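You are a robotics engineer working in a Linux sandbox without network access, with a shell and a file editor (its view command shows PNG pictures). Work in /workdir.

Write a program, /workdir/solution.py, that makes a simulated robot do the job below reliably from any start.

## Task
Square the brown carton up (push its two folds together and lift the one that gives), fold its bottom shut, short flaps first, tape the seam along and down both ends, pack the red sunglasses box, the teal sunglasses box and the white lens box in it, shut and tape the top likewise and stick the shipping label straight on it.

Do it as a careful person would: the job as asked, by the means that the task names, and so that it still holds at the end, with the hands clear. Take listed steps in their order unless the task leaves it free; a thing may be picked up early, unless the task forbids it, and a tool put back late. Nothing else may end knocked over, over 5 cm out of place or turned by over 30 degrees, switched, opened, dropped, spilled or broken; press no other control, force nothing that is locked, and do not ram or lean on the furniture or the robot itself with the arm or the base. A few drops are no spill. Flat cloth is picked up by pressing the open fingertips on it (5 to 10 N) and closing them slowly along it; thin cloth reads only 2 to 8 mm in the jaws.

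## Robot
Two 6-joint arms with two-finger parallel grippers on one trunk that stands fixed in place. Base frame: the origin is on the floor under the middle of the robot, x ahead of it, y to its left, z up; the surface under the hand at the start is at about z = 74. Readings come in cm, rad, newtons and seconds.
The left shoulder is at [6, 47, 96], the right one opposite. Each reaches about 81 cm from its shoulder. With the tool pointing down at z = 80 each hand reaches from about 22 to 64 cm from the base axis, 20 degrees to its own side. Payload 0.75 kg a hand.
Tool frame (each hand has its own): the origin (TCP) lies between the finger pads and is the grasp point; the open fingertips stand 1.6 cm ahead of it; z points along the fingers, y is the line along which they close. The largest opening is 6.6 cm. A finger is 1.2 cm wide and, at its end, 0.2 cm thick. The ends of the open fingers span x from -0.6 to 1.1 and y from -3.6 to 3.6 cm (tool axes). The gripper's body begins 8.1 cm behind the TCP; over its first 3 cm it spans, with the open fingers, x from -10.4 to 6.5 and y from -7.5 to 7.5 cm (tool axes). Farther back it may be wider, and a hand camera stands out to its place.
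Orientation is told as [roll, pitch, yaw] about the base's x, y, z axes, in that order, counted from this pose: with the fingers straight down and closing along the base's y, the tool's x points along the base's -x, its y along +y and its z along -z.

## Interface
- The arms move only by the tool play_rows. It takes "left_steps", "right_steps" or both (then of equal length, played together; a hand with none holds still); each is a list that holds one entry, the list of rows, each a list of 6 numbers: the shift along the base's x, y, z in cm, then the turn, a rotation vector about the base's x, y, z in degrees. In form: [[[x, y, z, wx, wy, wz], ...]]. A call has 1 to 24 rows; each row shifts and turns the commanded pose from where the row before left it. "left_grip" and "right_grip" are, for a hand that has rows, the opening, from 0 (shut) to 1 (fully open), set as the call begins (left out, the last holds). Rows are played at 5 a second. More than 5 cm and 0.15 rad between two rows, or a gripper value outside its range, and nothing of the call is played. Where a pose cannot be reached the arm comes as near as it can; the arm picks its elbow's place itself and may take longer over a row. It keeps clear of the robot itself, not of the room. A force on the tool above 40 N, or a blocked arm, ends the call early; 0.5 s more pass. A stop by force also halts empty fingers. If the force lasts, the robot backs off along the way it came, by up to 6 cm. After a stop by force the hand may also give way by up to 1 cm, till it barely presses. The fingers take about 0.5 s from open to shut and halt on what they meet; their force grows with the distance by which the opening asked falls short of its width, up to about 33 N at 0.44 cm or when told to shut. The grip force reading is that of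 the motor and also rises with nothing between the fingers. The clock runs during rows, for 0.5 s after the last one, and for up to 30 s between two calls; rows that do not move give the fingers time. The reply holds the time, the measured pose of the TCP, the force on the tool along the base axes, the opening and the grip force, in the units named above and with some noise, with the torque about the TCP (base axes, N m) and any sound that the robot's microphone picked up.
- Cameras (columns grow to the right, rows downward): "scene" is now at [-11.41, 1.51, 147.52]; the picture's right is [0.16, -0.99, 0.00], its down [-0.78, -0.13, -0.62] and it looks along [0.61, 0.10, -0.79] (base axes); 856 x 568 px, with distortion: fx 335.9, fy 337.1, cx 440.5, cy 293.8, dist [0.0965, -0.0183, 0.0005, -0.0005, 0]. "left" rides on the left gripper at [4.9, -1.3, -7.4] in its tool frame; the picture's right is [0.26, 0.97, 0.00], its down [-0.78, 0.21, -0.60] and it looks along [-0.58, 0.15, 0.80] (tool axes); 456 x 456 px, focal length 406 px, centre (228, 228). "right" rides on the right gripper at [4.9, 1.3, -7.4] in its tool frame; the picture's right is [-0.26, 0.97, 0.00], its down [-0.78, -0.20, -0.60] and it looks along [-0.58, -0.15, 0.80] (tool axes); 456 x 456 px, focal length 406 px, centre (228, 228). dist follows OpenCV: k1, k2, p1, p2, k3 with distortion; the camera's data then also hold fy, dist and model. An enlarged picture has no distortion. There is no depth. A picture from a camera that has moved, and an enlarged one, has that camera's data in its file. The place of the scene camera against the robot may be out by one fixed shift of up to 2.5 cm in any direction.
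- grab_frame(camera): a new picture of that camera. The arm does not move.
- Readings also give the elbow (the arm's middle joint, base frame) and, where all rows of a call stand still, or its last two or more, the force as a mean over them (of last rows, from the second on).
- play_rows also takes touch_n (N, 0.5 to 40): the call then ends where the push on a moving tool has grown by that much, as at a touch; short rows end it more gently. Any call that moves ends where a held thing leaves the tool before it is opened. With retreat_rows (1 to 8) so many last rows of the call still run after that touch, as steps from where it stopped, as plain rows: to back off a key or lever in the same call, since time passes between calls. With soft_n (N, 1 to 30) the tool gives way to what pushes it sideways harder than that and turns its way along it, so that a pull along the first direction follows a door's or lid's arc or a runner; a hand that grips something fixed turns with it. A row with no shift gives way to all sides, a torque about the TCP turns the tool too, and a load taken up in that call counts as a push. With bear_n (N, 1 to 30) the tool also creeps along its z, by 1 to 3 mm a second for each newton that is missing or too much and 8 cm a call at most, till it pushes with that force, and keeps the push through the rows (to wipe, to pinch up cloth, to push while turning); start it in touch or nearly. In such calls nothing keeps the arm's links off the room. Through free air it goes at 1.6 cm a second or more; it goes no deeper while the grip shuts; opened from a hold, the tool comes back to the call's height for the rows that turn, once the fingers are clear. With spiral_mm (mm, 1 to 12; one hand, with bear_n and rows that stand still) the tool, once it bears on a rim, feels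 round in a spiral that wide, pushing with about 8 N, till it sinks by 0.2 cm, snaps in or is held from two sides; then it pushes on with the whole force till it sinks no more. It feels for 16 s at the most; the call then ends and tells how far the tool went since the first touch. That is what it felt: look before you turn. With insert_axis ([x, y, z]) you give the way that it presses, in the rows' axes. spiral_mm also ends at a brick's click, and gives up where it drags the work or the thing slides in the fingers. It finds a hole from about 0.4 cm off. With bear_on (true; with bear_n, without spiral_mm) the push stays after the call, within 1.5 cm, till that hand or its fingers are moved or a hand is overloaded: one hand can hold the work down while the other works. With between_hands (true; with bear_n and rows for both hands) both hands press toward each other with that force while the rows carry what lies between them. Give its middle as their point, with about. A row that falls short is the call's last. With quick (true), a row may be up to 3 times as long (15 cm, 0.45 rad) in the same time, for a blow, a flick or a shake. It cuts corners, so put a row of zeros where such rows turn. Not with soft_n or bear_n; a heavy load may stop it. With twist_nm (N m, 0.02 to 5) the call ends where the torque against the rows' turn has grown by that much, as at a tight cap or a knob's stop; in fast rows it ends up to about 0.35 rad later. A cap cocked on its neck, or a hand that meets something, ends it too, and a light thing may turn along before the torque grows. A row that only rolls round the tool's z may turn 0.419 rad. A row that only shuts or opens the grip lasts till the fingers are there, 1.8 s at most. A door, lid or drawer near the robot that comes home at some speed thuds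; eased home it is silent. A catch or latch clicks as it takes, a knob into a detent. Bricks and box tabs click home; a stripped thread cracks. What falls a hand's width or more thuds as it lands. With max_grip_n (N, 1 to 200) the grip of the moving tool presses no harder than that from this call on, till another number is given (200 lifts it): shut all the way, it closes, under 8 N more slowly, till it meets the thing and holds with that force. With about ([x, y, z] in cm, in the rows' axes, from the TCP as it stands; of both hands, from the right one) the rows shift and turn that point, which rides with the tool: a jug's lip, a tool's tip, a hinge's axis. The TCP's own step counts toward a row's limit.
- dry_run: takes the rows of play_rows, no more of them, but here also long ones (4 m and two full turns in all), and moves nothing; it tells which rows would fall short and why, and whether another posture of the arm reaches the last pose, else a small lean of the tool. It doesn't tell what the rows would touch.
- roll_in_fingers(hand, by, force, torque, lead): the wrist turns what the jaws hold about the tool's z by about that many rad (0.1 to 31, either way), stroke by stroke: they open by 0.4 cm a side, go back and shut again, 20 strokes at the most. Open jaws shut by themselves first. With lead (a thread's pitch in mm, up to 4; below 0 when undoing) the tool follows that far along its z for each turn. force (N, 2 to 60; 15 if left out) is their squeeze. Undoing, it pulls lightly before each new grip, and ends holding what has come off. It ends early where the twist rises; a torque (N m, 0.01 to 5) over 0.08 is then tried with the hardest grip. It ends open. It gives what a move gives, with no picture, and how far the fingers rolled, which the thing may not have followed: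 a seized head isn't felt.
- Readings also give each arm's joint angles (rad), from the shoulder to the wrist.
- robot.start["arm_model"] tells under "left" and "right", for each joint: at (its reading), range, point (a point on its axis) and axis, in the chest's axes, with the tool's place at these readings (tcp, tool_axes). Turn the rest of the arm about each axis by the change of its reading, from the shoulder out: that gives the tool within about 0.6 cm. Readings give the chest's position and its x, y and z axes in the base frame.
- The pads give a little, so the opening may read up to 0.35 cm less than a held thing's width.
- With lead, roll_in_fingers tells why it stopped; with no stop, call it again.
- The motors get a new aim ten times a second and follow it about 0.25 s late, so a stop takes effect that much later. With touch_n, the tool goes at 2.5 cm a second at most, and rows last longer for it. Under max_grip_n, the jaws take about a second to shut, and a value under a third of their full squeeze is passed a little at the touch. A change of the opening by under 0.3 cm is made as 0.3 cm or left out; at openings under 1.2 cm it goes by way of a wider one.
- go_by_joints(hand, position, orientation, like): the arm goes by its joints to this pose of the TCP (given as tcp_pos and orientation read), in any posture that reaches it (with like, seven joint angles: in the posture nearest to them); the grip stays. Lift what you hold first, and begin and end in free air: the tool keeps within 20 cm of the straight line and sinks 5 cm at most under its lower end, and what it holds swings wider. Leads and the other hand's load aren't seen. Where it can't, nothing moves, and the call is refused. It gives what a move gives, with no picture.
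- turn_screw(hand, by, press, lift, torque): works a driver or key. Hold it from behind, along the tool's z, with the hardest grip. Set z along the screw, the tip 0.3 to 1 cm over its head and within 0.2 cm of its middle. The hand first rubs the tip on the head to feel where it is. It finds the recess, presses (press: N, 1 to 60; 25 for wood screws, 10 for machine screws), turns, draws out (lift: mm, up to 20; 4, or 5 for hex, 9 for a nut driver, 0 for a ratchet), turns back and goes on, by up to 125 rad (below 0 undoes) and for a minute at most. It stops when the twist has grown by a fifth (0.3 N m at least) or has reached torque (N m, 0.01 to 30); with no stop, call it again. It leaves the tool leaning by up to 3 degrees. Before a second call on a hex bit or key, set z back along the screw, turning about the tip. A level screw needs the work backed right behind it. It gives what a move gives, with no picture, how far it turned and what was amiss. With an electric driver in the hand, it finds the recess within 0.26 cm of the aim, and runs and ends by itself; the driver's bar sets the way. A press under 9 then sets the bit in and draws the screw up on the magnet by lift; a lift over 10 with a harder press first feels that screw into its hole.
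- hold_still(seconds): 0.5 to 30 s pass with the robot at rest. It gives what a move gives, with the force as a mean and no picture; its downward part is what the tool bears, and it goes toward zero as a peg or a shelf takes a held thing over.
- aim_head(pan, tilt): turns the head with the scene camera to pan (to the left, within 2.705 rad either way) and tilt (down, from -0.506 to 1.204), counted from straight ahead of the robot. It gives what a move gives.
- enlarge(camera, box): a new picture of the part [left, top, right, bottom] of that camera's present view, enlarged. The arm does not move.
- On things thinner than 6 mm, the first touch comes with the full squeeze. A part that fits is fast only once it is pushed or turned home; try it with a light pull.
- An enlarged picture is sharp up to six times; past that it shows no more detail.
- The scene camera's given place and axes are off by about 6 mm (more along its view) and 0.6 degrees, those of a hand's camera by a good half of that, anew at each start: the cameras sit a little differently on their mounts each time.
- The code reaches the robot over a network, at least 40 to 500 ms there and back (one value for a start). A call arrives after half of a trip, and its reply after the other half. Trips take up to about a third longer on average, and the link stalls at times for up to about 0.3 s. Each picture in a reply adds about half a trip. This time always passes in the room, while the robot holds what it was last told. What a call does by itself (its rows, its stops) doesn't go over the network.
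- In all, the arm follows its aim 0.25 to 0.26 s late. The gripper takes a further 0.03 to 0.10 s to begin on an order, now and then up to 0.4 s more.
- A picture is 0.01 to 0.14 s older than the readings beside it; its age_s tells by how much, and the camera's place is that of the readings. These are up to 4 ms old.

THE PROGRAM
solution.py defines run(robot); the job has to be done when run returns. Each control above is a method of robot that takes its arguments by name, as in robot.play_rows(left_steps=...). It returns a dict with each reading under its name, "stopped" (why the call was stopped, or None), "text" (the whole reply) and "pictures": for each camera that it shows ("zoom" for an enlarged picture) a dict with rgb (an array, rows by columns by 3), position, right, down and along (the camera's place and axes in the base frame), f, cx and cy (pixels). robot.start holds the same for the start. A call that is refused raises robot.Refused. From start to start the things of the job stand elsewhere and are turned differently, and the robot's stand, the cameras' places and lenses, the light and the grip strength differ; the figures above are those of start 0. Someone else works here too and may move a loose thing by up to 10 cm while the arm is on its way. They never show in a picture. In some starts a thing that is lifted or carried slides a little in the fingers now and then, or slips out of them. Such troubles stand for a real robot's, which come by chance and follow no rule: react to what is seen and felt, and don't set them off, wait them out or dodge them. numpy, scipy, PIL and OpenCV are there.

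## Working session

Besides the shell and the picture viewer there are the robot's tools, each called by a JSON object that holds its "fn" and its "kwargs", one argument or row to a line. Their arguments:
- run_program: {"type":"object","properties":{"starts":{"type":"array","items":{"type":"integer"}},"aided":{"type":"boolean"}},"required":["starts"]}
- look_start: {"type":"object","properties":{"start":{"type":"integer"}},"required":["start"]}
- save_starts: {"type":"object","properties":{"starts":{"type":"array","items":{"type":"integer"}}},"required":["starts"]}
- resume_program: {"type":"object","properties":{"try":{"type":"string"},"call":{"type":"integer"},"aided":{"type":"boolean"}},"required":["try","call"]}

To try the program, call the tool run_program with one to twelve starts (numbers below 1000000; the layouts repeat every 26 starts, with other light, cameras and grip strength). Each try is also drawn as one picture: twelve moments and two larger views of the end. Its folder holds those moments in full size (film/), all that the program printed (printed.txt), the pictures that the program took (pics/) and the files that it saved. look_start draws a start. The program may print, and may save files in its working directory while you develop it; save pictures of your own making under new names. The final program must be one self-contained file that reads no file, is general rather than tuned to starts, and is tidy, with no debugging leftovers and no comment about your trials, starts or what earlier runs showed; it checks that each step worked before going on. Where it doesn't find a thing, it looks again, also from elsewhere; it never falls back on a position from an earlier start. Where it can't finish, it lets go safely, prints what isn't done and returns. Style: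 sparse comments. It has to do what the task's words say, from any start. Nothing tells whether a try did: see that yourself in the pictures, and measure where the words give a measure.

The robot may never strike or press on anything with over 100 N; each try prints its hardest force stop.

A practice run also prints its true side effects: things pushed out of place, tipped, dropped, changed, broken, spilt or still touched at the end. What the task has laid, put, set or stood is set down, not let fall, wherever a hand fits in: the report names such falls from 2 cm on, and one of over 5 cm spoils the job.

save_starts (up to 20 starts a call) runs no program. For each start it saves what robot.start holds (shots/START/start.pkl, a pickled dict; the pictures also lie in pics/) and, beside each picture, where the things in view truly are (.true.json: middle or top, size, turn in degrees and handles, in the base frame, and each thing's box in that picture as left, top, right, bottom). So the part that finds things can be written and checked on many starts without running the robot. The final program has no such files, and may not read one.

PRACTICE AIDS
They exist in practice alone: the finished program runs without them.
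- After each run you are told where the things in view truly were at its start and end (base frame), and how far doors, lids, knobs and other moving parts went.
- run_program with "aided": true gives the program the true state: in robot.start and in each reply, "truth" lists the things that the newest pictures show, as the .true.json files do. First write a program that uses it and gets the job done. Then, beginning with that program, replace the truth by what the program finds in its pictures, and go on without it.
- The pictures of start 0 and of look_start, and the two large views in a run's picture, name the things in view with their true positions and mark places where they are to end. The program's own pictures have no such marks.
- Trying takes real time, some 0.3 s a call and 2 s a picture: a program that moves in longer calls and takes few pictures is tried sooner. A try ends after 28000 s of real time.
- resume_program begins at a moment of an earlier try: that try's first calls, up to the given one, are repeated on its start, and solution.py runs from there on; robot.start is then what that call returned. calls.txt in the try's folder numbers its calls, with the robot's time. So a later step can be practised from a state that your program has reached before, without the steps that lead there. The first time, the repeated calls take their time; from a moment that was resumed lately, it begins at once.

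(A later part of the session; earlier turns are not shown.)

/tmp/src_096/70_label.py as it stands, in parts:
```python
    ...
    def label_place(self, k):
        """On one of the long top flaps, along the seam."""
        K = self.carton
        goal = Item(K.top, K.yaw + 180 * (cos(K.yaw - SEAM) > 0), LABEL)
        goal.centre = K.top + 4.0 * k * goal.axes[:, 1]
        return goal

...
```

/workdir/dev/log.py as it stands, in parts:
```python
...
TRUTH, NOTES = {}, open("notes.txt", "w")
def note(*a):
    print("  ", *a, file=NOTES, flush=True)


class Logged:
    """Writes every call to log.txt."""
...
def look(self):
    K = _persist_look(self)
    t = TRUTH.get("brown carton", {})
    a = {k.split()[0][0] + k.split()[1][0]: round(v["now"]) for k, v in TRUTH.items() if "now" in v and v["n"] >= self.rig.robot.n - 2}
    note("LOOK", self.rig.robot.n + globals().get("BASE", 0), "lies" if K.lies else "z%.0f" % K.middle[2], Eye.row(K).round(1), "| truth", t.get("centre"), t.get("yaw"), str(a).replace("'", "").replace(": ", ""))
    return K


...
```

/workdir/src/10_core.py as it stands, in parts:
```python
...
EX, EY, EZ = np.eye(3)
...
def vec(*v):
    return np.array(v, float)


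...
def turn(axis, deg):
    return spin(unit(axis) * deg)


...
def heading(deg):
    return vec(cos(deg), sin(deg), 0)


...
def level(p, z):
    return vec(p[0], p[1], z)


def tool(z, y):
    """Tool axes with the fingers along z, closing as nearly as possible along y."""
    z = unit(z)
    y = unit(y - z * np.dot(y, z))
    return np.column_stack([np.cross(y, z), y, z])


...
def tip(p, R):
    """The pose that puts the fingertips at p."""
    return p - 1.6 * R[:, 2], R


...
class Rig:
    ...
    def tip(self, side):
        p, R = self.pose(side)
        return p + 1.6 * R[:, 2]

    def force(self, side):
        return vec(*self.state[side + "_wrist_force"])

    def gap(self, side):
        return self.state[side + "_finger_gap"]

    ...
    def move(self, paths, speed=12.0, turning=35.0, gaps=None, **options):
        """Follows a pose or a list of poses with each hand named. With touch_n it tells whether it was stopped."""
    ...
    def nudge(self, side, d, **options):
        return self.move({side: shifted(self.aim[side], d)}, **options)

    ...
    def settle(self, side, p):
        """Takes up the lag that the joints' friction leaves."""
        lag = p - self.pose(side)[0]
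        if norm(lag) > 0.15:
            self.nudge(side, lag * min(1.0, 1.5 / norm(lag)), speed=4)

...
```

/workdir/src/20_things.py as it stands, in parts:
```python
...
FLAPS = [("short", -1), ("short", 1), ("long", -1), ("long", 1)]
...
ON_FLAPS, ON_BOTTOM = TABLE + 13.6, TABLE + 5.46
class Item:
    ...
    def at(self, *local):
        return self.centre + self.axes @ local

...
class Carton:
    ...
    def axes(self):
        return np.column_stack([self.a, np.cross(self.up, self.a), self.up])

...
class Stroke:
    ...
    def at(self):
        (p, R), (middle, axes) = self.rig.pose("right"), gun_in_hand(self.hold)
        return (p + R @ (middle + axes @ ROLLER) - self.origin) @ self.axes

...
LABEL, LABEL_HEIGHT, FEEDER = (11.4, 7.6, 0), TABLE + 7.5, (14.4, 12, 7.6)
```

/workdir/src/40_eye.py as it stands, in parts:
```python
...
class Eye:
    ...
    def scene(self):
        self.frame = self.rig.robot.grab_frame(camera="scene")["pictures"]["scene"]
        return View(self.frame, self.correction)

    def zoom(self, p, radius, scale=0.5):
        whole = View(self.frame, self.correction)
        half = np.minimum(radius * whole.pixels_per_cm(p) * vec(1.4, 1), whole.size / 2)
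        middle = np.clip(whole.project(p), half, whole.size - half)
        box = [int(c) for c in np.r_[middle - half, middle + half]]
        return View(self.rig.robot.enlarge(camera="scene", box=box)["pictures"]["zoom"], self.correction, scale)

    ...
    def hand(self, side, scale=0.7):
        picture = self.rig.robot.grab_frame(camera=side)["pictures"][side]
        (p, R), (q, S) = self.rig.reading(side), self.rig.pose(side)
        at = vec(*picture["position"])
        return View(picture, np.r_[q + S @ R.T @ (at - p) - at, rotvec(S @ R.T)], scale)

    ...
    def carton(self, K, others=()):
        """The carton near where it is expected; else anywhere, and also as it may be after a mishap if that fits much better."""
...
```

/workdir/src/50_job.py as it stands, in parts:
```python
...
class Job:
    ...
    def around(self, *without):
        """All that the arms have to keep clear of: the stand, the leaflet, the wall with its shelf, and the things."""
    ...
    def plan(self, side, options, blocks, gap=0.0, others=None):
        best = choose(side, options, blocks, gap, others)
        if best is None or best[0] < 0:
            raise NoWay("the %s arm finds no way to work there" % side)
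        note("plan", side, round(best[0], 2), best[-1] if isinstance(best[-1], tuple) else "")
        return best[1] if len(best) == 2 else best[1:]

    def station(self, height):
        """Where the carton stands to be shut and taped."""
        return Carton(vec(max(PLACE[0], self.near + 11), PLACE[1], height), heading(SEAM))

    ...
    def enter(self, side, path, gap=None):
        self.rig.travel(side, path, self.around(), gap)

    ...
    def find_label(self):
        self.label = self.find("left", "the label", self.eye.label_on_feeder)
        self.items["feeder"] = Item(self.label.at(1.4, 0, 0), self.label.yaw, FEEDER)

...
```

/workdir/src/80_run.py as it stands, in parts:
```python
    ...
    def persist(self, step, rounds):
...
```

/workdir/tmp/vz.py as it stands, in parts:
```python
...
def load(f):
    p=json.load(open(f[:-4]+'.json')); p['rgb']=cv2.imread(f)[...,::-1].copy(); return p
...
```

```bash
cd /workdir && cat src/60_tape.py src/20_things.py
```

```text
    # ------------------------------------------------------------ the tape

    def take_gun(self):
        rig = self.rig
        self.find_gun()
        gun, options = self.items["gun"], []
        for twist in range(-12, 13, 4):
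            at = gun.at(*GUN_GRIP), turn(EZ, twist) @ gun.axes @ GUN_TAKEN
            options.append((abs(twist) / 25, [shifted(at, z * EZ) for z in (15, 9, 0)]))
        path = self.plan("right", options, self.around("gun"), 4.6)
        self.enter("right", path[1:], 4.6)
        down, hub = self.reach_down("right", path[2], 7), self.eye.hub(self.eye.zoom(gun.centre, 20))
        if down and (hub is None or norm(level(hub - gun.at(*GUN_PARTS[1][0]), 0)) < 1.2):
            rig.settle("right", path[2][0])
            rig.grip("right", 0, max_grip_n=200)
            note("gap gun", rig.gap("right"))
        if abs(rig.gap("right") - GUN_HANDLE[1]) > 0.7:
            rig.grip("right", 4.6)
            rig.nudge("right", 9 * EZ, speed=4)
            raise Trouble("the tape gun isn't where it was")
        self.gun_place = self.items.pop("gun"), rig.aim["right"]
        rig.nudge("right", 15 * EZ, speed=4)
        middle, axes = gun_in_hand(GUN_HOLD)
        rig.load["right"] = np.c_[middle + GUN_BALLS[:, :3] @ axes.T, GUN_BALLS[:, 3]]

    def return_gun(self):
        rig, (gun, at) = self.rig, self.gun_place
        self.enter("right", [shifted(at, 15 * EZ), at])
        rig.move({"right": shifted(at, 6 * EZ)}, speed=4)
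        rig.move({"right": at}, speed=2)
        self.eye.show("gun down", gun.centre, 16)
        rig.grip("right", 4.6)
        rig.load["right"], self.items["gun"] = np.zeros((0, 4)), gun
        rig.nudge("right", 10 * EZ, speed=4)

    def hold_seam(self, stroke):
        """Presses both long flaps shut with the left fingers, near the end that is taped last."""
        rig, (way, across, _) = self.rig, stroke.axes.T
        gun = np.vstack([rig.balls("right", stroke.pose(x, 0, 1, stroke.TOP), 2.2) for x in (-13, -7, -2)])
        options = []
        for lean, q, x in product((20, 30, 40, 50), (1, -1), (7, 8.5, 10)):
            R = tool(-cos(lean) * EZ - sin(lean) * way, q * across)
            options.append((lean / 60 + (x - 7) / 6, [tip(stroke.place(x, 0, z), R) for z in (9, 3, 0)]))
        hold = self.plan("left", options, self.around("carton"), OPEN, [gun])
        self.enter("left", hold, OPEN)
        rig.move({"left": hold[1]}, speed=5)
        rig.move({"left": shifted(hold[2], 0.5 * EZ)}, speed=3, gaps={"left": 4.0})
        rig.move({"left": shifted(hold[2], -2.2 * EZ)}, speed=3, gaps={"left": 3.0})

    def keep_track(self):
        """Follows the carton, whose flaps are shut now, if it has given way to a hand."""
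        K = self.carton
        K.flaps = dict.fromkeys(FLAPS, 90.0)
        q = self.eye.carton_moved(K, 0.7)
        if q:
            self.carton = Carton(level(q, K.middle[2]), heading(q[2]), EZ, K.corner, K.flaps)
        return self.carton

    def beside(self, stroke):
        """The left hand's way to hold the carton down beside the seam."""
        rig, (way, across, _) = self.rig, stroke.axes.T
        gun = np.vstack([rig.balls("right", pose) for pose in stroke.path()[3:]])
        options = []
        for lean, aside, q, x in product((20, 30, 40, 50), range(-30, 31, 15), (1, -1), (-3, 0, 3, 6)):
            R = tool(-cos(lean) * EZ + sin(lean) * across + sin(aside) * way, q * way)
            options.append((lean / 80 + abs(aside) / 60, [tip(stroke.place(x, -6.3, z), R) for z in (6.5, 0)]))
        return self.plan("left", options, self.around("carton"), 4.0, [gun])

    def lay_tape(self, stroke):
        """Rolls up one end, along the seam and down the other end."""
        rig, end = self.rig, stroke.END
        self.hold_seam(stroke)
        stroke.lay_on(self.keep_track())
        beside = self.beside(stroke)
        self.enter("right", stroke.path())
        stroke.look()
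        stroke.go(-end - 2, stroke.DOWN)
        stroke.wall(1, -0.2, 1.2, 2.2, 3.2)
        stroke.follow(self.keep_track())
        stroke.go(-10.6, 2.3, stroke.TOP)
        for x in (-10.8, -10.8, -11.3, -8, -5.5, -3):
            stroke.along(x)
        rig.move({"left": [shifted(rig.aim["left"], 4 * EZ), shifted(rig.aim["left"], 8 * EZ + 2 * stroke.axes[:, 0])]}, speed=6)
        self.enter("left", beside, 4.0)
        rig.move({"left": shifted(beside[1], -1.4 * EZ)}, speed=4)
        stroke.follow(self.keep_track())
        for x in (-3, 0, 3, 6, 9, 11, 11.5):
            stroke.along(x)
        stroke.step(0, 4.5)
        stroke.go(end + 1.8, 2, stroke.NEAR)
        stroke.go(end + 1.5, -2, stroke.NEAR)
        stroke.wall(-1, -1, stroke.DOWN)
        stroke.step(2.5, 0)
        stroke.step(0, 14)
        self.eye.show("taped", stroke.origin, 20)
        rig.nudge("left", 6 * EZ, speed=6)
        self.rest("left")
        rig.move({"right": [stroke.pose(x, 0, 9, rise) for x, rise in ((8, 45), (0, 70), (-12, 90))]}, speed=10, turning=20)

    def tape_seen(self, stroke):
        """Where there is tape: along the seam, and down the ends."""
        way, across, _ = stroke.axes.T
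        view, end = self.eye.zoom(stroke.origin, 20), Carton.LONG + Carton.BOARD
        found = self.eye.tape_on(view, [stroke.place(x, 0, 0) for x in range(-11, 12, 2)] + [stroke.place(end, 0, -z) for z in (1, 3)], across)
        if found.all():
            view = self.peek("right", stroke.place(-end, 0, -2), unit(EZ - way), 24)
            found = np.r_[found, self.eye.tape_on(view, [stroke.place(-end, 0, -z) for z in (1, 3)], across)]
        note("tape", found.astype(int))
        return found

    # ------------------------------------------------------------ moving the shut carton

    def clasp(self, steps, swings):
        """Takes the carton by its ends, between two finger pads, and carries it through the steps.

        Each gives the point between the pads, the carton's turn about the upright and the part of the hands' roll."""
        K, rig, ends = self.carton, self.rig, self.ends("short")
        axis = np.cross(EZ, K.b * np.sign(K.b[0]))

        def options(side):
            _, u, _ = K.hinge(*ends[side])
            for first, swing, q in product(range(-60, 16, 15), swings, (1, -1)):
                R = tool(sin(50) * u - cos(50) * EZ, q * (cos(50) * u + sin(50) * EZ))
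                path = []
                for p, yaw, part in steps:
                    S = turn(EZ, yaw) @ turn(axis, first + part * swing) @ R
                    path.append(tip(p - 12.36 * turn(EZ, yaw) @ u + OPEN / 2 * q * S[:, 1], S))
                cost = (swings[0] - swing) / 50 + abs(first + 0.4 * swings[0]) / 100
                ready = [shifted(path[0], 4 * EZ - 5.5 * u), shifted(path[0], -2.5 * u)]
                yield cost, ready + path + [shifted(path[-1], -4.5 * turn(EZ, yaw) @ u)], u, (first, swing, q)

        plan = self.pair(options, self.around("carton"), OPEN)
        paths, inward = ({s: plan[s][i] for s in SIDES} for i in (0, 1))
        self.approach(paths, OPEN)
        rig.move({s: paths[s][1] for s in SIDES}, speed=6)
        for s in SIDES:
            rig.settle(s, paths[s][1][0])
        spans = []
        while len(spans) < 3 or spans[-3] - spans[-1] > 0.5 or spans[-1] > 2.5:
            if len(spans) > 10:
                raise Trouble("the carton isn't between the hands")
            rig.move({s: shifted(rig.aim[s], (0.5 if spans else 1.5) * inward[s]) for s in SIDES}, speed=3)
            spans.append(sum((paths[s][2][0] - rig.pose(s)[0]) @ inward[s] for s in SIDES))
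        lag = {s: rig.aim[s][0] - paths[s][2][0] for s in SIDES}
        for i, (_, yaw, _) in enumerate(steps[1:] + steps[-1:]):
            rig.move({s: shifted(paths[s][3 + i], turn(EZ, yaw) @ lag[s]) for s in SIDES}, speed=4, turning=15)
            self.eye.show("clasp %d" % i, K.middle, 24)
        rig.move({s: shifted(rig.aim[s], 7 * EZ) for s in SIDES})

    def shift(self, goal):
        K = self.carton
        start, end, yaw = K.top - 3 * EZ, goal.top - 3 * EZ, wrap(goal.yaw - K.yaw, 180)
        self.clasp([(start, 0, 0), (start + 2.5 * EZ, 0, 0), (end + 2.5 * EZ, yaw, 0), (end, yaw, 0)], (0,))
        self.carton = Carton(goal.middle, heading(K.yaw + yaw), EZ, K.corner, K.flaps)

    def tip_over(self):
        """Lifts the carton by a top corner of each end and rolls it onto its side."""
        K = self.carton
        away = K.b * np.sign(K.b[0])
        axis, edge = np.cross(EZ, away), vec(41, -14.3, TABLE) - 9.6 * away
        start = K.top - 6.3 * away - 2.3 * EZ
        over = [edge + turn(axis, t - 90) @ (16.8 * away + 15.2 * EZ) for t in (32, 45, 60, 76, 90)]
        steps = [(start, 0), (start + 4 * EZ, 0.25), (level((start + over[0]) / 2, over[0][2] + 1.5), 0.6), (over[0] + 1.5 * EZ, 1)] + [(p, 1) for p in over[1:]]
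        self.clasp([(p, 0, part) for p, part in steps], (75, 60, 45, 30))
        self.carton = Carton.lying(edge + 13.6 * away, azimuth(away) - 90, 90, True)


# ---------------------------------------------------------------- the things

BOXES = {"red": (16, 5.4, 4.2), "teal": (16, 5.4, 4.2), "white": (7, 5, 4)}
LANES = {"red": 1, "teal": -1, "white": 0}
FLAPS = [("short", -1), ("short", 1), ("long", -1), ("long", 1)]
PLACE, SEAM = vec(38.5, -15.8, 0), 142.0
FLAT = (41.4, 27.2, 1.3)
ON_FLAPS, ON_BOTTOM = TABLE + 13.6, TABLE + 5.46


class Item:
    """A thing that lies on the table."""

    def __init__(self, p, yaw, size):
        self.centre, self.yaw, self.size = level(p, TABLE + size[2] / 2), yaw, vec(*size)
        self.axes = turn(EZ, yaw)

    def at(self, *local):
        return self.centre + self.axes @ local

    def block(self, room=0.0):
        return block(self.centre, self.axes, self.size + vec(2 * room, 2 * room, 0))

    def blocks(self):
        return gun_blocks(self.centre, self.axes) if self.size[0] == GUN[0] else [self.block()]

    def grasps(self, skew=False):
        """Ways to take a box by its long sides: (cost, pose in its own axes). Skew ones reach farther, but hold it less exactly."""
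        skews = list(product((0, -10, 10, -20, 20), (0, -12, 12))) if skew else [(0, 0)]
        return [(abs(lean) / 50 + abs(aside) / 12 + abs(twist) / 15, tip(-0.2 * EZ, turn(EZ, twist) @ turn(EX, aside) @ leaning(flip, lean)))
                for flip in (0, 180) for lean in range(-50, 51, 10) for aside, twist in skews]

    def held(self, grasp, lift=0.0):
        return self.at(*grasp[0]) + lift * EZ, self.axes @ grasp[1]

    def balls(self, grasp):
        """The box as balls in the axes of the hand that holds it."""
        along = np.linspace(-1, 1, 5)[:, None] * EX * (self.size[0] / 2 - 2.4)
        return np.c_[(along - grasp[0]) @ grasp[1], np.full(5, 3.0)]

    def outline(self, room=0.0):
        x, y = self.size[:2] / 2 + room
        edge = [(t * x, k * y, 0) for t in np.linspace(-1, 1, 9) for k in (-1, 0, 1)]
        return self.centre + np.array(edge) @ self.axes.T


class Carton:
    """The tube of four walls: a runs along the long ones, b along the short ones and up to the flaps in work.

    It is based when the other end is taped shut."""
    LONG, WIDE, WALL, FLAP, BOARD = 12.0, 8.5, 5.1, 8.5, 0.36

    def __init__(self, middle, a, up=EZ, corner=90.0, flaps=None, based=False):
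        self.middle, self.a, self.up, self.corner, self.lies = middle, a, up, corner, up[2] < 0.5
        self.based = based if self.lies else middle[2] == ON_BOTTOM
        self.b, self.yaw = turn(up, corner) @ a, azimuth(a)
        self.flaps = flaps or dict.fromkeys(FLAPS, 0.0)

    @classmethod
    def lying(cls, foot, yaw, corner, based=False):
        """On a long wall, whose middle is at foot, with open flaps toward the robot."""
        a = heading(yaw)
        return cls(level(foot, TABLE + cls.BOARD) + cls.WIDE * (cos(corner) * a + sin(corner) * EZ), a, heading(yaw - 90), corner, None, based)

    @property
    def foot(self):
        return level(self.middle - self.WIDE * self.b, TABLE)

    @property
    def sealed(self):
        return all(angle == 90 for angle in self.flaps.values())

    @property
    def axes(self):
        return np.column_stack([self.a, np.cross(self.up, self.a), self.up])

    @property
    def top(self):
        return self.middle + (self.WALL + self.BOARD) * self.up

    def hinge(self, kind, k):
        """The middle of a flap's crease, the way into the carton from there and half the crease."""
        if kind == "short":
            centre = self.middle + k * self.LONG * self.a + (self.WALL - self.BOARD) * self.up
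            return centre, k * np.cross(self.up, self.b), self.WIDE * self.b
        return self.middle + k * self.WIDE * self.b + self.WALL * self.up, -k * np.cross(self.up, self.a), self.LONG * self.a

    def on_flap(self, kind, k, angle, out, along=0.0):
        """A point on the outer face of a flap that is folded in by this angle."""
        H, u, half = self.hinge(kind, k)
        s, c = sin(angle), cos(angle)
        return H + along * unit(half) + out * (s * u + c * self.up) + self.BOARD * (s * self.up - c * u)

    def flap(self, kind, k, angle):
        H, u, half = self.hinge(kind, k)
        d = sin(angle) * u + cos(angle) * self.up
        axes = np.column_stack([unit(half), d, np.cross(unit(half), d)])
        return block(H + d * self.FLAP / 2, axes, (2 * norm(half), self.FLAP, 0.7))

    def walls(self):
        found = []
        for flap in FLAPS:
            H, u, half = self.hinge(*flap)
            height = 2 * self.WALL + self.FLAP
            found.append(block(H - self.up * height / 2, np.column_stack([unit(half), self.up, u]), (2 * norm(half), height, 0.7)))
        return found

    def blocks(self, *without):
        return self.walls() + [self.flap(*flap, angle) for flap, angle in self.flaps.items() if flap not in without]


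GUN, GUN_HANDLE = (30.7, 12.5, 5.8), (12.2, 2.3, 3.2)
GUN_PARTS = [((-9.2, -1.7, 0), (12.4, 2.4, 3.4)), ((3.8, 1.0, 0), (10.6, 10.6, 5.8)), ((10, -3.6, 0), (10.8, 5.4, 5.8))]
GUN_BALLS = np.array([(x, -1.7, 0, 1.8) for x in (-14, -10)] + [(3.8 + 2.6 * cos(t), 1 + 2.6 * sin(t), 0, 3.2) for t in range(0, 360, 60)]
                     + [(x, y, z, 1.6) for x, y in ((7, -4.5), (10.5, -3.5), (13.8, -4.6)) for z in (-1.5, 1.5)])
ROLLER, ROLLER_RADIUS = vec(14.2, -5.1, 0), 1.3

# The gun's head sinks in the fingers until its handle rests against the hand.
GUN_GRIP, GUN_TAKEN, GUN_HELD = vec(-4.2, -1.7, -0.5), leaning(0, 37, 180), leaning(0, 49, 180)
GUN_HOLD = vec(-0.8, -0.3, -2, 0)


def gun_blocks(centre, axes):
    return [block(centre + axes @ at, axes, size) for at, size in GUN_PARTS]


def gun_in_hand(holds):
    """The gun's middle and axes in the tool's. A hold gives its slip along and across the handle, its swing, and how far it pries the jaws."""
    along, across, swing, pry = np.transpose(holds)
    axes = GUN_HELD.T @ Rotation.from_rotvec(np.radians(np.stack([-0.72 * pry, swing, pry], -1))).as_matrix()
    return -np.einsum("...ij,...j->...i", axes, GUN_GRIP + np.stack([along, 0.15 + 0.02 * pry, across], -1)), axes


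class Stroke:
    """Leads the gun's roller along a seam by sight: x runs along the seam from its middle, y across it and z up.

    The rise is the gun's angle to the table. On the top it stands right over its roller; at the ends it gives in the jaws like a spring."""
    END = Carton.LONG + Carton.BOARD + ROLLER_RADIUS
    FAR, TOP, NEAR, DOWN = 100, 80, 30, -5.8

    def __init__(self, eye, carton):
        self.eye, self.rig = eye, eye.rig
        self.hold, self.aim = GUN_HOLD, vec(-self.END - 3, 0, 5, self.FAR)
        self.lay_on(carton)

    def lay_on(self, carton):
        way = carton.a * np.sign(carton.a @ heading(SEAM))
        self.origin, self.axes = carton.top, np.column_stack([way, np.cross(EZ, way), EZ])

    def place(self, x, y, z):
        return self.origin + self.axes @ (x, y, z)

    def pose(self, x, y, z, rise, pry=0.0):
        middle, axes = gun_in_hand([*self.hold[:3], pry])
        R = self.axes @ np.array([[-cos(rise), -sin(rise), 0], [0, 0, 1], [-sin(rise), cos(rise), 0]]) @ axes.T
        return self.place(x, y, z) - R @ (middle + axes @ ROLLER), R

    def path(self):
        e = self.END
        return [self.pose(*self.aim), self.pose(-e, 0, self.DOWN, self.FAR), *(self.pose(x, 0, 1, self.TOP) for x in (-e, -3, 4, e)),
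                *(self.pose(e + 1, 0, z, self.NEAR) for z in (1, self.DOWN))]

    @property
    def at(self):
        (p, R), (middle, axes) = self.rig.pose("right"), gun_in_hand(self.hold)
        return (p + R @ (middle + axes @ ROLLER) - self.origin) @ self.axes

    def look(self):
        before = self.at
        self.hold = self.eye.gun_held(self.hold)
        self.aim[:3] += self.at - before

    def follow(self, carton):
        before = self.at
        self.lay_on(carton)
        self.aim[0] += self.at[0] - before[0]

    def step(self, dx, dz, rise=None):
        """Shifts the roller and steers it back onto the seam."""
        x, y, z, last = self.aim
        self.aim = vec(x + dx, np.clip(y - np.clip(0.6 * self.at[1], -0.6, 0.6), -2, 2), z + dz, rise or last)
        pose = self.pose(*self.aim, self.hold[3])
        if postures("right", *pose)[1] < -1:
            raise NoWay("the seam runs out of reach")
        self.rig.move({"right": pose}, speed=3.5, turning=12)
        if rise:
            self.look()

    def go(self, x, z, rise=None):
        for gain in (1, 0.8, 0.7, 0.7):
            self.step(gain * (x - self.at[0]), gain * (z - self.at[2]), rise)
            if norm((self.at - (x, 0, z)) / (1, 1, 1.4)) < 0.6:
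                return

    def along(self, x):
        """Rolls on the top with a part of the arm's weight."""
        self.step(np.clip(x - self.at[0], -1, 4), self.at[2] + 0.5 - self.aim[2], self.TOP)
        if self.at[2] < -1.5:
            raise Trouble("the roller has left the top")

    def wall(self, way, *heights):
        """Leans on the end wall that lies this way until the jaws begin to give, and rolls to each height in turn, or until it tops the wall."""
        rig, free = self.rig, self.rig.gap("right")
        for _ in range(14):
            if rig.gap("right") < free + 0.09 and abs(self.at[0]) > self.END - 1.8:
                self.step(0.5 * way, 0)
        x = self.at[0]
        for z in heights:
            up = np.sign(z - self.at[2])
            for _ in range(12):
                if up * (z - self.at[2]) > 0.2 and (self.at[2] < 1.2 or rig.gap("right") > free + 0.03):
                    self.step(0.5 * (x - self.at[0]), up * np.clip(0.7 * abs(z - self.at[2]), 0.6, 1.5))


LABEL, LABEL_HEIGHT, FEEDER = (11.4, 7.6, 0), TABLE + 7.5, (14.4, 12, 7.6)
```

```bash
cd /workdir && cat tmp/off.py tmp/ed.py tmp/pp.py b.sh nt.sh lg.sh; ls runs | tail -12
```

```text
import sys, glob, pickle, json, time, types
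exec("".join(open(f).read() for f in sorted(glob.glob('/workdir/src/[1-8]*.py'))))
np.set_printoptions(suppress=True,precision=1,linewidth=200,legacy="1.25")
sys.path.insert(0,'/workdir/tmp'); from fake import Fake
N=[]
def note(*a): N.append(a)
def mark(*a): pass
class Planned(Exception): pass
Eye.show=lambda *a,**k:None
def job(near=22,edge=40,k=1):
    j=Job(Fake(types.SimpleNamespace(**globals()),k)); j.near,j.edge=near,edge
    def stop(*a,**k): raise Planned()
    j.approach=stop; return j
def room(f,*a):
    N.clear()
    try: f(*a)
    except Planned: pass
    except NoWay: return N[-1][1] if N and N[-1][0]=='pair' else -9
    return N[-1][1] if N[-1][0]=='pair' else N[-1][2]
def back(o):
    if isinstance(o, tuple) and len(o) == 3 and isinstance(o[0], str) and o[0] == "obj":
        x = object.__new__(globals()[o[1]]); x.__dict__.update(o[2]); return x
    return {k: back(v) for k, v in o.items()} if isinstance(o, dict) else type(o)(map(back, o)) if type(o) in (tuple, list) else o
def from_mark(run,n):
    keep=pickle.load(open(glob.glob('/workdir/runs/%s*/mark_%d.pkl'%(run,n))[0],'rb')); j=job(); j.__dict__.update(back(keep['job'])); j.eye.__dict__.update(back(keep['eye'])); return j
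def put(j,side,q):
    f=j.rig.robot; f.put(side,*reached(side,vec(*q)),vec(*q)); j.rig.state=f.st; j.rig.order[side]=j.rig.reading(side)
def shot(run,call,j,scale=0.5):
    import os,re
    d=sorted(glob.glob('/workdir/runs/%s*'%run))[-1]
    z=sorted(glob.glob(d+'/pics/*zoom.png'),key=lambda f:int(os.path.basename(f).split('_')[0]))
    calls=[int(l.split()[0]) for l in open(d+'/log.txt') if re.match(r'\d+ enlar',l)]
    m=dict(zip(calls[::-1],z[::-1])); f=m[min(c for c in m if c>=call)]
    p=json.load(open(f[:-4]+'.json')); p['rgb']=cv2.imread(f)[:,:,::-1].copy(); return View(p,j.eye.correction,scale)
def draw(view,panels,col=(0,255,0)):
    im=view.rgb.astype(np.uint8).copy()
    for m,u,v in panels: cv2.polylines(im,[view.project(np.array([m+u+v,m+u-v,m-u-v,m-u+v])).round().astype(np.int32)],True,col,1)
    return im
import re
def sub(f,a,b,n=1):
    p='/workdir/'+(f if '/' in f else __import__('glob').glob('/workdir/src/%s*'%f)[0][9:]); s=open(p).read()
    assert s.count(a)>=1,(f,a[:60]); assert n==0 or s.count(a)==n,(f,s.count(a),a[:60])
    open(p,'w').write(s.replace(a,b))
def fn(f,name,new):
    """replace a method or function by name"""
    p='/workdir/'+(f if '/' in f else __import__('glob').glob('/workdir/src/%s*'%f)[0][9:]); L=open(p).read().split('\n')
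    want=len(new.lstrip('\n'))-len(new.lstrip('\n').lstrip(' ')) if new.strip() else 4
    i=[k for k,l in enumerate(L) if re.match(r' {%d}def %s\('%(want,name),l)]; assert len(i)==1,(name,i); i=i[0]
    j=i+1
    while j<len(L) and (not L[j].strip() or len(L[j])-len(L[j].lstrip())>want): j+=1
    k=j
    while not L[k-1].strip(): k-=1
    L[i:(k if new.strip() else j)]=new.strip('\n').split('\n') if new.strip() else []
    open(p,'w').write('\n'.join(L))
"""pp.py cols width run:call ... (crop factor in env C)"""
import sys,glob,os,re,cv2,numpy as np
cols,W=int(sys.argv[1]),int(sys.argv[2]); C=float(os.environ.get('C',1)); ims=[]
for a in sys.argv[3:]:
    run,call=a.split(':'); run=run if '_' in run else run[:3]+'_start'+run[4:]
    d=sorted(glob.glob('/workdir/runs/%s'%run))[-1]
    hand=call[0] in 'lr' and {'l':'left','r':'right'}[call[0]]; call=int(call.lstrip('lr'))
    z=sorted(glob.glob(d+'/pics/*%s.png'%(hand or 'zoom')),key=lambda f:int(os.path.basename(f).split('_')[0]))
    calls=[int(l.split()[0]) for l in open(d+'/log.txt') if re.match(r"\d+ grab_ \{'camera': '%s"%hand if hand else r'\d+ enlar',l)]
    m=dict(zip(calls[::-1],z[::-1])); c=min((c for c in m if c>=call),default=max(m)); im=cv2.imread(m[c]); h,w=im.shape[:2]
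    im=im[int(h*(1-C)/2):int(h*(1+C)/2),int(w*(1-C)/2):int(w*(1+C)/2)]; H=W*2//3; s=min(W/im.shape[1],H/im.shape[0]); im=cv2.resize(im,None,fx=s,fy=s,interpolation=cv2.INTER_AREA)
    o=np.zeros((H,W,3),np.uint8); o[:im.shape[0],:im.shape[1]]=im[:H,:W]; cv2.putText(o,'%s:%d'%(run[2:3]+run[9:],c),(3,14),0,0.5,(0,255,255)); ims.append(o)
ims+=[0*ims[0]]*(-len(ims)%cols); cv2.imwrite('/workdir/tmp/m.png',np.vstack([np.hstack(ims[i:i+cols]) for i in range(0,len(ims),cols)]))
#!/bin/bash
# b.sh [-r run mark] files...
cd /workdir
if [ "$1" = "-r" ]; then f=$(ls -d runs/$2*|tail -1)/mark_$3.pkl; shift 3; fi
cat src/[0-9]*.py $@ > solution.py
if [ -n "$f" ]; then echo "STATE = '$(base64 -w0 $f)'" >> solution.py; python3 -c "import pickle;print('resume','$f'.split('/')[1],pickle.load(open('$f','rb'))['n'])"; fi
python3 -m py_compile solution.py
#!/bin/bash
# nt.sh run [from-call]
cd /workdir; for d in $(ls -d runs/$1*); do echo "== $d"; awk -v n=${2:-0} '/MARK/{on=($3>=n)} on||n==0' $d/notes.txt | grep -v -E "^ *(gun|sheet|box |calibrated|\[|show|moved|carton [0-9]|wide|reach|set down)" | sed 's/  */ /g; s/\[ /[/g; s/\. / /g; s/\.\]/]/g; s/ \]/]/g' | cut -c1-${W:-170} | awk '/MARK/{m=$3; next} {print (m?"@" m:"") $0; m=""}'; done
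#!/bin/bash
# lg.sh from to [run]   (call numbers)
cd /workdir; d=${3:+$(ls -d runs/$3*|tail -1)}; d=${d:-$(ls -d runs/*|tail -1)}
awk -v a=$1 -v b=$2 '/^[0-9]/{n=$1} n>=a&&n<=b' $d/log.txt | sed 's/  */ /g; s/\[ /[/g; s/\. / /g; s/\.\]/]/g; s/ \]/]/g; s/play_ //; s/STOP stopped in row \([0-9]*\) ([a-z]* hand): the force on the tool changed.*/TOUCH/; s/; the commanded pose.*//' | tr -d "'" | cut -c1-${W:-150}
096_start6
096_start7
096_start8
097_start4
098_start0
098_start1
098_start2
098_start3
098_start5
098_start6
098_start7
098_start8
```

```bash
cd /workdir && for s in 0 2 1 6 7; do echo "== $s"; d=runs/098_start$s; n=$(grep -n "MARK stick" $d/log.txt | head -1 | cut -d: -f1); tail -n +$n $d/log.txt | grep -B3 -A5 -m1 "max_grip_n" | sed 's/  */ /g; s/\[ /[/g' | cut -c1-170; grep -A6 -m1 "MARK stick" $d/notes.txt | grep -E "sheet|plan"; done; ls runs/098_start0 | grep -v mark_; grep -il label runs/098_start0/* 2>/dev/null | head
```

```text
== 0
905 play_ L d[0.9 0.3 -8.1] tip[53. 27.7 80.8] F[-2. 2. 2.] g3.5 
906 play_ L d[0.5 -0.2 0.6] tip[53.5 27.7 81. ] F[-1. 2. 1.] g3.5 
907 play_ L d[3.9 1.1 0. ] tip[57.4 28.6 81.4] F[-3. 1. 2.] g3.5 
908 play_ {'left_grip': 0.0, 'max_grip_n': 200} L d[0. 0. -0.] tip[57.4 28.6 81.4] F[-8. 3. 7.] g0.3 
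909 play_ L d[-8.1 -1.9 9.4] tip[53.9 27.9 82. ] F[0. 0. 0.] g0.0 STOP stopped in row 8 (left hand): the held thing left the tool; the commanded pose is now the measured 
910 play_ {'left_grip': 0.45} L d[0. 0. -0.] tip[53.9 27.9 82. ] F[0. -0. -0.] g3.0 
911 play_ {'right_grip': 1.0} R d[0. -0. -0.] tip[27.4 -52.1 106. ] F[1. 0. -0.] g6.6 
912 play_ L d[-25.4 24.7 25.2] tip[27.7 52.1 107. ] F[3. 0. 2.] g3.0 
913 play_ L d[-0. -0. 0.] tip[27.7 52.1 106.9] F[3. -0. 3.] g3.0 
   sheet [61.9  30.43 16.01] 37.0994441388749 0.9381962465222454
   plan left 1.74 (0, 1, 25)
== 2
953 play_ L d[1. 0.4 -7.9] tip[55.6 9.4 79.9] F[-3. 3. 2.] g3.5 
954 play_ L d[0.4 -0.6 0.8] tip[56.1 8.7 80.6] F[-3. 4. 2.] g3.5 
955 play_ L d[3.9 1.1 0. ] tip[59.8 9.8 80.6] F[-3. 4. 2.] g3.5 
956 play_ {'left_grip': 0.0, 'max_grip_n': 200} L d[0. -0. -0.] tip[59.9 9.7 80.7] F[-10. 5. 6.] g0.2 
957 play_ L d[-8.1 -1.8 9.1] tip[56. 9.7 80.2] F[-2. 1. 1.] g0.0 STOP stopped in row 9 (left hand): the held thing left the tool; the commanded pose is now the measured o
958 play_ {'left_grip': 0.45} L d[0. -0. -0.] tip[56. 9.6 80.2] F[0. -1. 1.] g3.0 
959 play_ {'right_grip': 1.0} R d[0. -0. -0.] tip[26.2 -52.8 106. ] F[-1. 0. -0.] g6.6 
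960 play_ L d[-27.5 41.8 27. ] tip[27.8 50.6 107.7] F[2. 0. 2.] g3.0 
961 go_by {'hand': 'left'} L d[0 0 0] tip[27.4 50.9 106.1] F[3. -0. 1.] g3.0 
   sheet [64.42 10.55 16.7 ] 36.64421170198402 0.9251288981846768
   plan left 0.76 (0, 1, 25)
== 1
1260 play_ L d[1. -0.1 -8. ] tip[48.9 23. 80.9] F[-2. 0. 2.] g3.5 
1261 play_ L d[0.5 -0.2 0.5] tip[49.4 22.8 81. ] F[-1. 1. 1.] g3.5 
1262 play_ L d[4. -0.3 -0. ] tip[53.5 22.5 81.4] F[-3. 2. 1.] g3.5 
1263 play_ {'left_grip': 0.0, 'max_grip_n': 200} L d[0. -0. 0.] tip[53.5 22.5 81.4] F[-10. 4. 8.] g0.3 
1264 play_ L d[-8.4 0.8 9.5] tip[45.5 23.3 89.9] F[1. -2. -3.] g0.0 
1265 play_ L d[-12. -37.6 6.8] tip[33.2 -15.1 96.8] F[-1. 5. 0.] g0.0 
1266 enlar {'camera': 'scene'} 
1267 play_ L d[-0. 0. -3.5] tip[33.2 -15.2 94. ] F[-1. -0. 1.] g0.0 
1268 play_ L d[-0.2 -0. 0.4] tip[32.9 -15.3 93.8] F[-0. 1. 1.] g0.0 
   sheet [58.11 22.26 -3.58] 38.431619695824125 0.9449262683245383
   plan left 1.63 (0, -1, 18)
   plan right 2.0 
== 6
1438 play_ L d[1. -0.1 -7.9] tip[47.6 30.1 81. ] F[-2. -0. 1.] g3.5 
1439 play_ L d[0.5 -0.2 0.3] tip[48.1 29.8 81.1] F[-2. 1. 1.] g3.5 
1440 play_ L d[3.9 -0.8 -0. ] tip[52.1 28.9 81.2] F[-3. 1. 2.] g3.5 
1441 play_ {'left_grip': 0.0, 'max_grip_n': 200} L d[0. 0. -0.] tip[52.2 28.9 81.2] F[-11. 4. 9.] g0.2 
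1442 play_ L d[-8.4 1.6 9.7] tip[44.2 30.6 90.2] F[3. -2. -2.] g0.0 
1443 play_ L d[-9.1 -45.1 6.7] tip[34.7 -14.9 96.8] F[-0. 6. -0.] g0.0 
1444 enlar {'camera': 'scene'} 
1445 play_ L d[0. 0. -3.5] tip[34.8 -15.3 93.8] F[0. -1. 2.] g0.0 
1446 play_ L d[-0.1 -0. 0.3] tip[34.7 -15.3 93.8] F[1. -1. 1.] g0.0 
   sheet [ 56.25  26.77 -11.48] 38.31035933218724 0.9303456128262172
   plan left 1.63 (0, 1, 18)
   plan right 2.0 
== 7
1135 play_ L d[1. 0.1 -8. ] tip[51.9 23.8 81.3] F[-2. 1. 3.] g3.5 
1136 play_ L d[0.4 -0.4 0.5] tip[52.3 23.6 81.5] F[-1. 1. 1.] g3.5 
1137 play_ L d[3.9 0.9 -0. ] tip[56.2 24.3 81.9] F[-2. 2. 2.] g3.5 
1138 play_ {'left_grip': 0.0, 'max_grip_n': 200} L d[0. 0. -0.] tip[56.3 24.3 82.1] F[-11. 4. 8.] g0.2 
1139 play_ L d[-8.2 -1.3 9.5] tip[48.5 22.8 90. ] F[3. -2. -2.] g0.0 
1140 play_ L d[-14.3 -37.3 6.3] tip[33.7 -15.4 96.6] F[-1. 5. 0.] g0.0 
1141 enlar {'camera': 'scene'} 
1142 play_ L d[0. -0. -3.5] tip[33.7 -15.6 93.9] F[0. -1. 1.] g0.0 
1143 play_ L d[-0. -0.1 0.4] tip[33.7 -15.6 93.7] F[-1. 4. 1.] g0.0 
   sheet [60.73 25.47 12.57] 37.43543575356608 0.9484940503180148
   plan left 1.63 (0, 1, 18)
   plan right 2.0 
calls.txt
film
film.png
log.txt
notes.txt
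pics
printed.txt
solution.py
runs/098_start0/mark_0.pkl
runs/098_start0/mark_111.pkl
runs/098_start0/mark_139.pkl
runs/098_start0/mark_163.pkl
runs/098_start0/mark_187.pkl
runs/098_start0/mark_200.pkl
runs/098_start0/mark_250.pkl
runs/098_start0/mark_256.pkl
runs/098_start0/mark_276.pkl
runs/098_start0/mark_290.pkl
```

```bash
cd /workdir && python3 - <<'E'
import json,glob
for s in (0,1,2,6,7):
    for f in glob.glob(f'shots/{s}/pics/*scene.true.json'):
        t=json.load(open(f)); t=t if isinstance(t,list) else t.get('things',t)
        for x in t:
            if 'label' in x['name'] or 'feeder' in x['name']: print(s,{k:v for k,v in x.items() if k!='box'})
E
```

```text
0 {'name': 'shipping label', 'centre': [62.6, 30.6, 81.5], 'size': [7.6, 11.4, 0.0], 'yaw': -75.0, 'tilt': 0, 'foot_top_z': [81.4, 81.6]}
0 {'name': 'label feeder', 'centre': [65.1, 31.3, 77.7], 'size': [12.0, 11.8, 7.5], 'yaw': -75.0, 'tilt': 0, 'foot_top_z': [74.0, 81.5]}
1 {'name': 'shipping label', 'centre': [58.3, 22.5, 81.5], 'size': [7.6, 11.4, 0.0], 'yaw': -93.0, 'tilt': 0, 'foot_top_z': [81.4, 81.6]}
1 {'name': 'label feeder', 'centre': [60.9, 22.4, 77.7], 'size': [12.0, 11.8, 7.5], 'yaw': -93.0, 'tilt': 0, 'foot_top_z': [74.0, 81.5]}
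2 {'name': 'shipping label', 'centre': [64.7, 10.0, 81.5], 'size': [7.6, 11.4, 0.0], 'yaw': -74.0, 'tilt': 0, 'foot_top_z': [81.4, 81.6]}
6 {'name': 'shipping label', 'centre': [56.7, 26.7, 81.5], 'size': [7.6, 11.4, 0.0], 'yaw': -102.0, 'tilt': 0, 'foot_top_z': [81.4, 81.6]}
6 {'name': 'label feeder', 'centre': [59.2, 26.2, 77.7], 'size': [12.0, 11.8, 7.5], 'yaw': -102.0, 'tilt': 0, 'foot_top_z': [74.0, 81.5]}
7 {'name': 'shipping label', 'centre': [60.6, 25.6, 81.5], 'size': [7.6, 11.4, 0.0], 'yaw': -78.0, 'tilt': 0, 'foot_top_z': [81.4, 81.6]}
7 {'name': 'label feeder', 'centre': [63.1, 26.2, 77.7], 'size': [12.0, 11.8, 7.5], 'yaw': -78.0, 'tilt': 0, 'foot_top_z': [74.0, 81.5]}
```

```bash
cd /workdir && grep -h "inside" runs/098_start[01267]/notes.txt | grep -v show | cut -c1-90; for s in 0 1 2 6 7; do echo "== $s"; grep -h "^ *gun " runs/098_start$s/notes.txt | awk '{$1="";print}' | sed 's/  */ /g' | cut -c1-70 | uniq -w12; done; sed -n 1,75p src/30_sight.py
```

```text
   inside {'red': 44.75, 'teal': 0.0, 'white': 16.0}
   inside {'red': 39.5, 'teal': 30.0, 'white': 42.5}
   inside {'red': 48.25, 'teal': 0.0, 'white': 15.75}
   inside {'red': 40.5, 'teal': 32.5, 'white': 45.0}
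   inside {'red': 43.25, 'teal': 0.0, 'white': 18.5}
   inside {'red': 42.5, 'teal': 23.75, 'white': 46.75}
   inside {'red': 45.25, 'teal': 0.0, 'white': 10.5}
   inside {'red': 40.75, 'teal': 16.25, 'white': 52.75}
   inside {'red': 41.25, 'teal': 0.0, 'white': 13.75}
   inside {'red': 37.75, 'teal': 20.75, 'white': 43.5}
== 0
 [ 37.32 -38.55 2.33] [ 49.23 -35.33 79.8 ] 3.413362448364394
 [ 37.54 -38.63 2.24] [ 49.23 -35.33 79.8 ] 4.002989890961006
 [ 37.19 -38.53 1.89] [ 49.23 -35.33 79.8 ] 3.15154950923905
 [ 37.31 -38.57 2. ] [ 49.23 -35.33 79.8 ] 3.4355457616119978
 [ 37.32 -38.54 2.42] [ 49.23 -35.33 79.8 ] 3.336228458317839
 [ 36.98 -38.37 3.29] [ 48.82 -35.64 79.8 ] 1.2688402547012583
 [ 37.53 -38.23 -8.75] [ 49.82 -37.31 79.8 ] -7.4449104917651425
== 1
 [ 37.01 -56.88 6.57] [ 48.58 -52.72 79.8 ] 8.019908351150038
 [ 36.94 -57.03 6.9 ] [ 48.58 -52.72 79.8 ] 8.555618872446201
 [ 36.85 -56.92 7.65] [ 48.58 -52.73 79.8 ] 7.938375648411929
 [ 36.76 -56.82 9.72] [ 48.58 -52.72 79.8 ] 7.378330879974959
 [ 37.08 -56.83 11.29] [ 48.58 -52.73 79.8 ] 7.903848995742175
 [ 36.77 -56.82 9.88] [ 48.58 -52.72 79.8 ] 7.379182063351559
 [ 38.96 -56.99 13.37] [ 49.37 -51.89 79.8 ] 14.352763899294443
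 [ 38.74 -56.81 15.25] [ 49.73 -51.13 79.8 ] 15.577761520813182
 [ 40.45 -56.59 19.67] [ 50.38 -50.61 79.8 ] 19.3295667603306
== 2
 [ 39.91 -57.32 7.14] [ 51.71 -53.33 79.8 ] 6.9568653767344255
 [ 39.87 -57.37 5.91] [ 51.71 -53.33 79.8 ] 7.098455174659856
 [ 40.15 -57.61 9.69] [ 51.71 -53.33 79.8 ] 8.582818337922228
 [ 39.92 -57.42 7.29] [ 51.73 -53.63 79.8 ] 6.0451278976520495
 [ 39.69 -57.25 5.4 ] [ 51.47 -53.37 79.8 ] 6.49223890666668
 [ 40.12 -57.26 10.35] [ 51.37 -52.25 79.8 ] 12.28601568137857
== 6
 [ 43.26 -45.92 2.74] [ 55.33 -42.63 79.8 ] 3.518250112764864
 [ 43.28 -45.91 3.98] [ 55.33 -42.63 79.8 ] 3.486788321427184
 [ 43.27 -45.96 3.07] [ 55.33 -42.63 79.8 ] 3.6746363899567314
 [ 43.33 -45.96 3.3 ] [ 55.33 -42.63 79.8 ] 3.7726553830257092
 [ 43.19 -45.9 3.02] [ 55.33 -42.63 79.8 ] 3.344363273420722
 [ 43.27 -45.97 3.13] [ 55.33 -42.63 79.8 ] 3.73590613238947
 [ 42.98 -45.77 2.9 ] [ 54.97 -42.44 79.8 ] 3.792916764030572
 [ 43.64 -46.53 17.69] [ 54.17 -40.22 79.8 ] 19.189801289814845
 [ 44.39 -47.04 27.46] [ 53.73 -38.99 79.8 ] 29.02538395684971
 [ 45.19 -46.77 28.69] [ 53.99 -38.47 79.8 ] 31.602161113076967
== 7
 [ 40.33 -51.62 19.06] [ 51.1 -44.64 79.8 ] 21.204319702224844
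 [ 40.37 -51.61 20.06] [ 51.1 -44.64 79.8 ] 21.26582977875176
 [ 41.08 -51.2 22.3 ] [ 51.1 -44.64 79.8 ] 21.477231455604723
 [ 40.77 -51.4 20.25] [ 51.1 -44.64 79.8 ] 21.457175022958083
 [ 40.37 -51.62 20.12] [ 51.1 -44.64 79.8 ] 21.280669671553646
 [ 40.6 -51.18 20.83] [ 50.77 -44.41 79.8 ] 21.927198226028864
 [ 41.65 -50.63 26.76] [ 51.14 -43.92 79.8 ] 23.523172365006253


# ---------------------------------------------------------------- finding shapes in pictures

def ramp(x, low, high):
    return np.clip((x - low) / (high - low), 0, 1)


def blur(image, pixels):
    return cv2.GaussianBlur(image, (0, 0), pixels)


def percentile(values, mask, share):
    return np.percentile(values[mask] if mask.any() else values, share)


class View:
    """A picture with its camera, whose place is corrected by a shift and a small turn."""

    def __init__(self, picture, correction=np.zeros(6), scale=1.0):
        self.rgb = cv2.resize(picture["rgb"], None, fx=scale, fy=scale, interpolation=cv2.INTER_AREA).astype(np.float32)
        self.origin = vec(*picture["position"]) + correction[:3]
        self.axes = spin(correction[3:]) @ np.column_stack([picture[k] for k in ("right", "down", "along")])
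        self.f = scale * vec(picture["f"], picture.get("fy", picture["f"]))
        self.centre = scale * (vec(picture["cx"], picture["cy"]) + 0.5) - 0.5
        self.bulge = picture.get("dist", (0, 0))[:2]
        self.size, self.whole = vec(*self.rgb.shape[1::-1]), "dist" in picture

    def stretch(self, xy):
        q = np.minimum((xy ** 2).sum(-1, keepdims=True), 3)
        return 1 + q * (self.bulge[0] + q * self.bulge[1])

    def project(self, points):
        d = (points - self.origin) @ self.axes
        xy = d[..., :2] / np.maximum(d[..., 2:], 1)
        return (xy * self.stretch(xy) if self.bulge[0] else xy) * self.f + self.centre

    def on_plane(self, pixels, z):
        xy = bent = (np.asarray(pixels, float) - self.centre) / self.f
        for _ in range(6):
            xy = bent / self.stretch(xy)
        way = np.concatenate([xy, np.ones_like(xy[..., :1])], -1) @ self.axes.T
        return self.origin + way * (z - self.origin[2]) / np.minimum(way[..., 2:], -1e-3)

    def pixels_per_cm(self, p):
        return self.f[0] / max(1.0, (p - self.origin) @ self.axes[:, 2])

    def index(self, points):
        """Rows and columns of points, and whether they are in the picture."""
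        uv = np.rint(self.project(points))
        near = np.clip(uv, 0, self.size - 1).astype(np.int32)
        return near[..., 1], near[..., 0], (near == uv).all(-1)

    def at(self, image, points):
        rows, columns, inside = self.index(points)
        return image[rows, columns] * inside

    def cover(self, balls):
        mask = np.zeros(self.rgb.shape[:2], np.uint8)
        for *p, r in balls:
            if (p - self.origin) @ self.axes[:, 2] > 8:
                cv2.circle(mask, tuple(int(c) for c in self.project(vec(*p))), int((r + 0.7) * self.pixels_per_cm(vec(*p))), 1, -1)
        return mask > 0

    def colour(self, name):
        """How much each pixel looks like the named colour, from 0 to 1. The table's wood sets the scale."""
        r, g, b = np.log(blur(self.rgb, 0.7) + 4).transpose(2, 0, 1)
        x, y = r - g, g - b
        wooden = ramp(x, -0.05, 0.03) * ramp(x, 0.55, 0.45) * ramp(y, 0.12, 0.2) * ramp(y, 0.75, 0.6)
        light = g - percentile(g, wooden > 0.9, 80)
        table = (wooden > 0.9) & (r < np.log(252)) & (light > -0.4)
        if name == "brown":
            hue = blur(x / np.maximum(x + y, 0.1), 1.5)
            card = wooden * np.maximum(ramp(hue - percentile(hue, table, 25), 0.005, 0.04), ramp(light, -0.3, -0.9))
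            return np.maximum(card, 0.7 * self.colour("orange"))
```

```bash
cd /workdir && cp -r src /tmp/src_098 && cat > dev/lab.py <<'E'


def run(robot):
    j = Job(Logged(robot)); rig = j.rig
    j.persist(j.calibrate, 2); j.look(); j.find_label()
    label = j.label; j.carton = j.station(ON_BOTTOM); j.carton.flaps = dict.fromkeys(FLAPS, 90.0)
    goal = j.label_place(-1); way = label.axes[:, 0]
    def tell(tag):
        j.eye.zoom(label.at(-5, 0, 1), 9)
        t = TRUTH.get("shipping label", {})
        note(tag, rig.robot.n, "tip", (rig.tip("left") - label.centre) @ label.axes, "gap", rig.gap("left"), rig.force("left").round(), "label", (vec(*t["centre"]) - label.centre) @ label.axes, t["yaw"], t["tilt"], t["foot_top_z"])
    grip = level(label.at(-4.6, 0, 0), LABEL_HEIGHT)
    options = []
    for aside, q, dip in product((0, -15, 15, -30, 30), (1, -1), (25,)):
        hold = tool(heading(aside), q * EZ)
        R = label.axes @ turn(EY, dip) @ hold
        path = [tip(grip - back * way + up * EZ, R) for back, up in ((5, 8), (4, 0), (0, 0), (4, 3), (8, 10))]
        path += [tip(goal.at(-4.4, 0, z), goal.axes @ turn(EY, 30) @ hold) for z in (14, 0)]
        options.append((abs(aside) / 30 + dip / 50, path, hold, (aside, q, dip)))
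    path, hold, _ = j.plan("left", options, j.around("carton"), 3.0)
    j.enter("left", path, 3.5)
    rig.move({"left": path[1]}, speed=6)
    rig.settle("left", path[1][0])
    rig.nudge("left", 4 * way, speed=4)
    tell("in")
    rig.grip("left", 0, max_grip_n=200)
    tell("shut")
    for leg in (3, 3, 4):
        try:
            rig.move({"left": path[3:5] if leg == 3 and not rig.lost else path[4]}, speed=3)
            tell("drawn"); break
        except Slipped:
            tell("SLIPPED")
    j.eye.zoom(rig.tip("left"), 14); j.eye.hand("left")
    j.enter("left", path[5:]); j.eye.zoom(rig.tip("left"), 14); j.eye.hand("left"); note("end", rig.robot.n, rig.tip("left"), TRUTH.get("shipping label"))
E
./b.sh dev/log.py dev/lab.py
```

```text
(no output)
```

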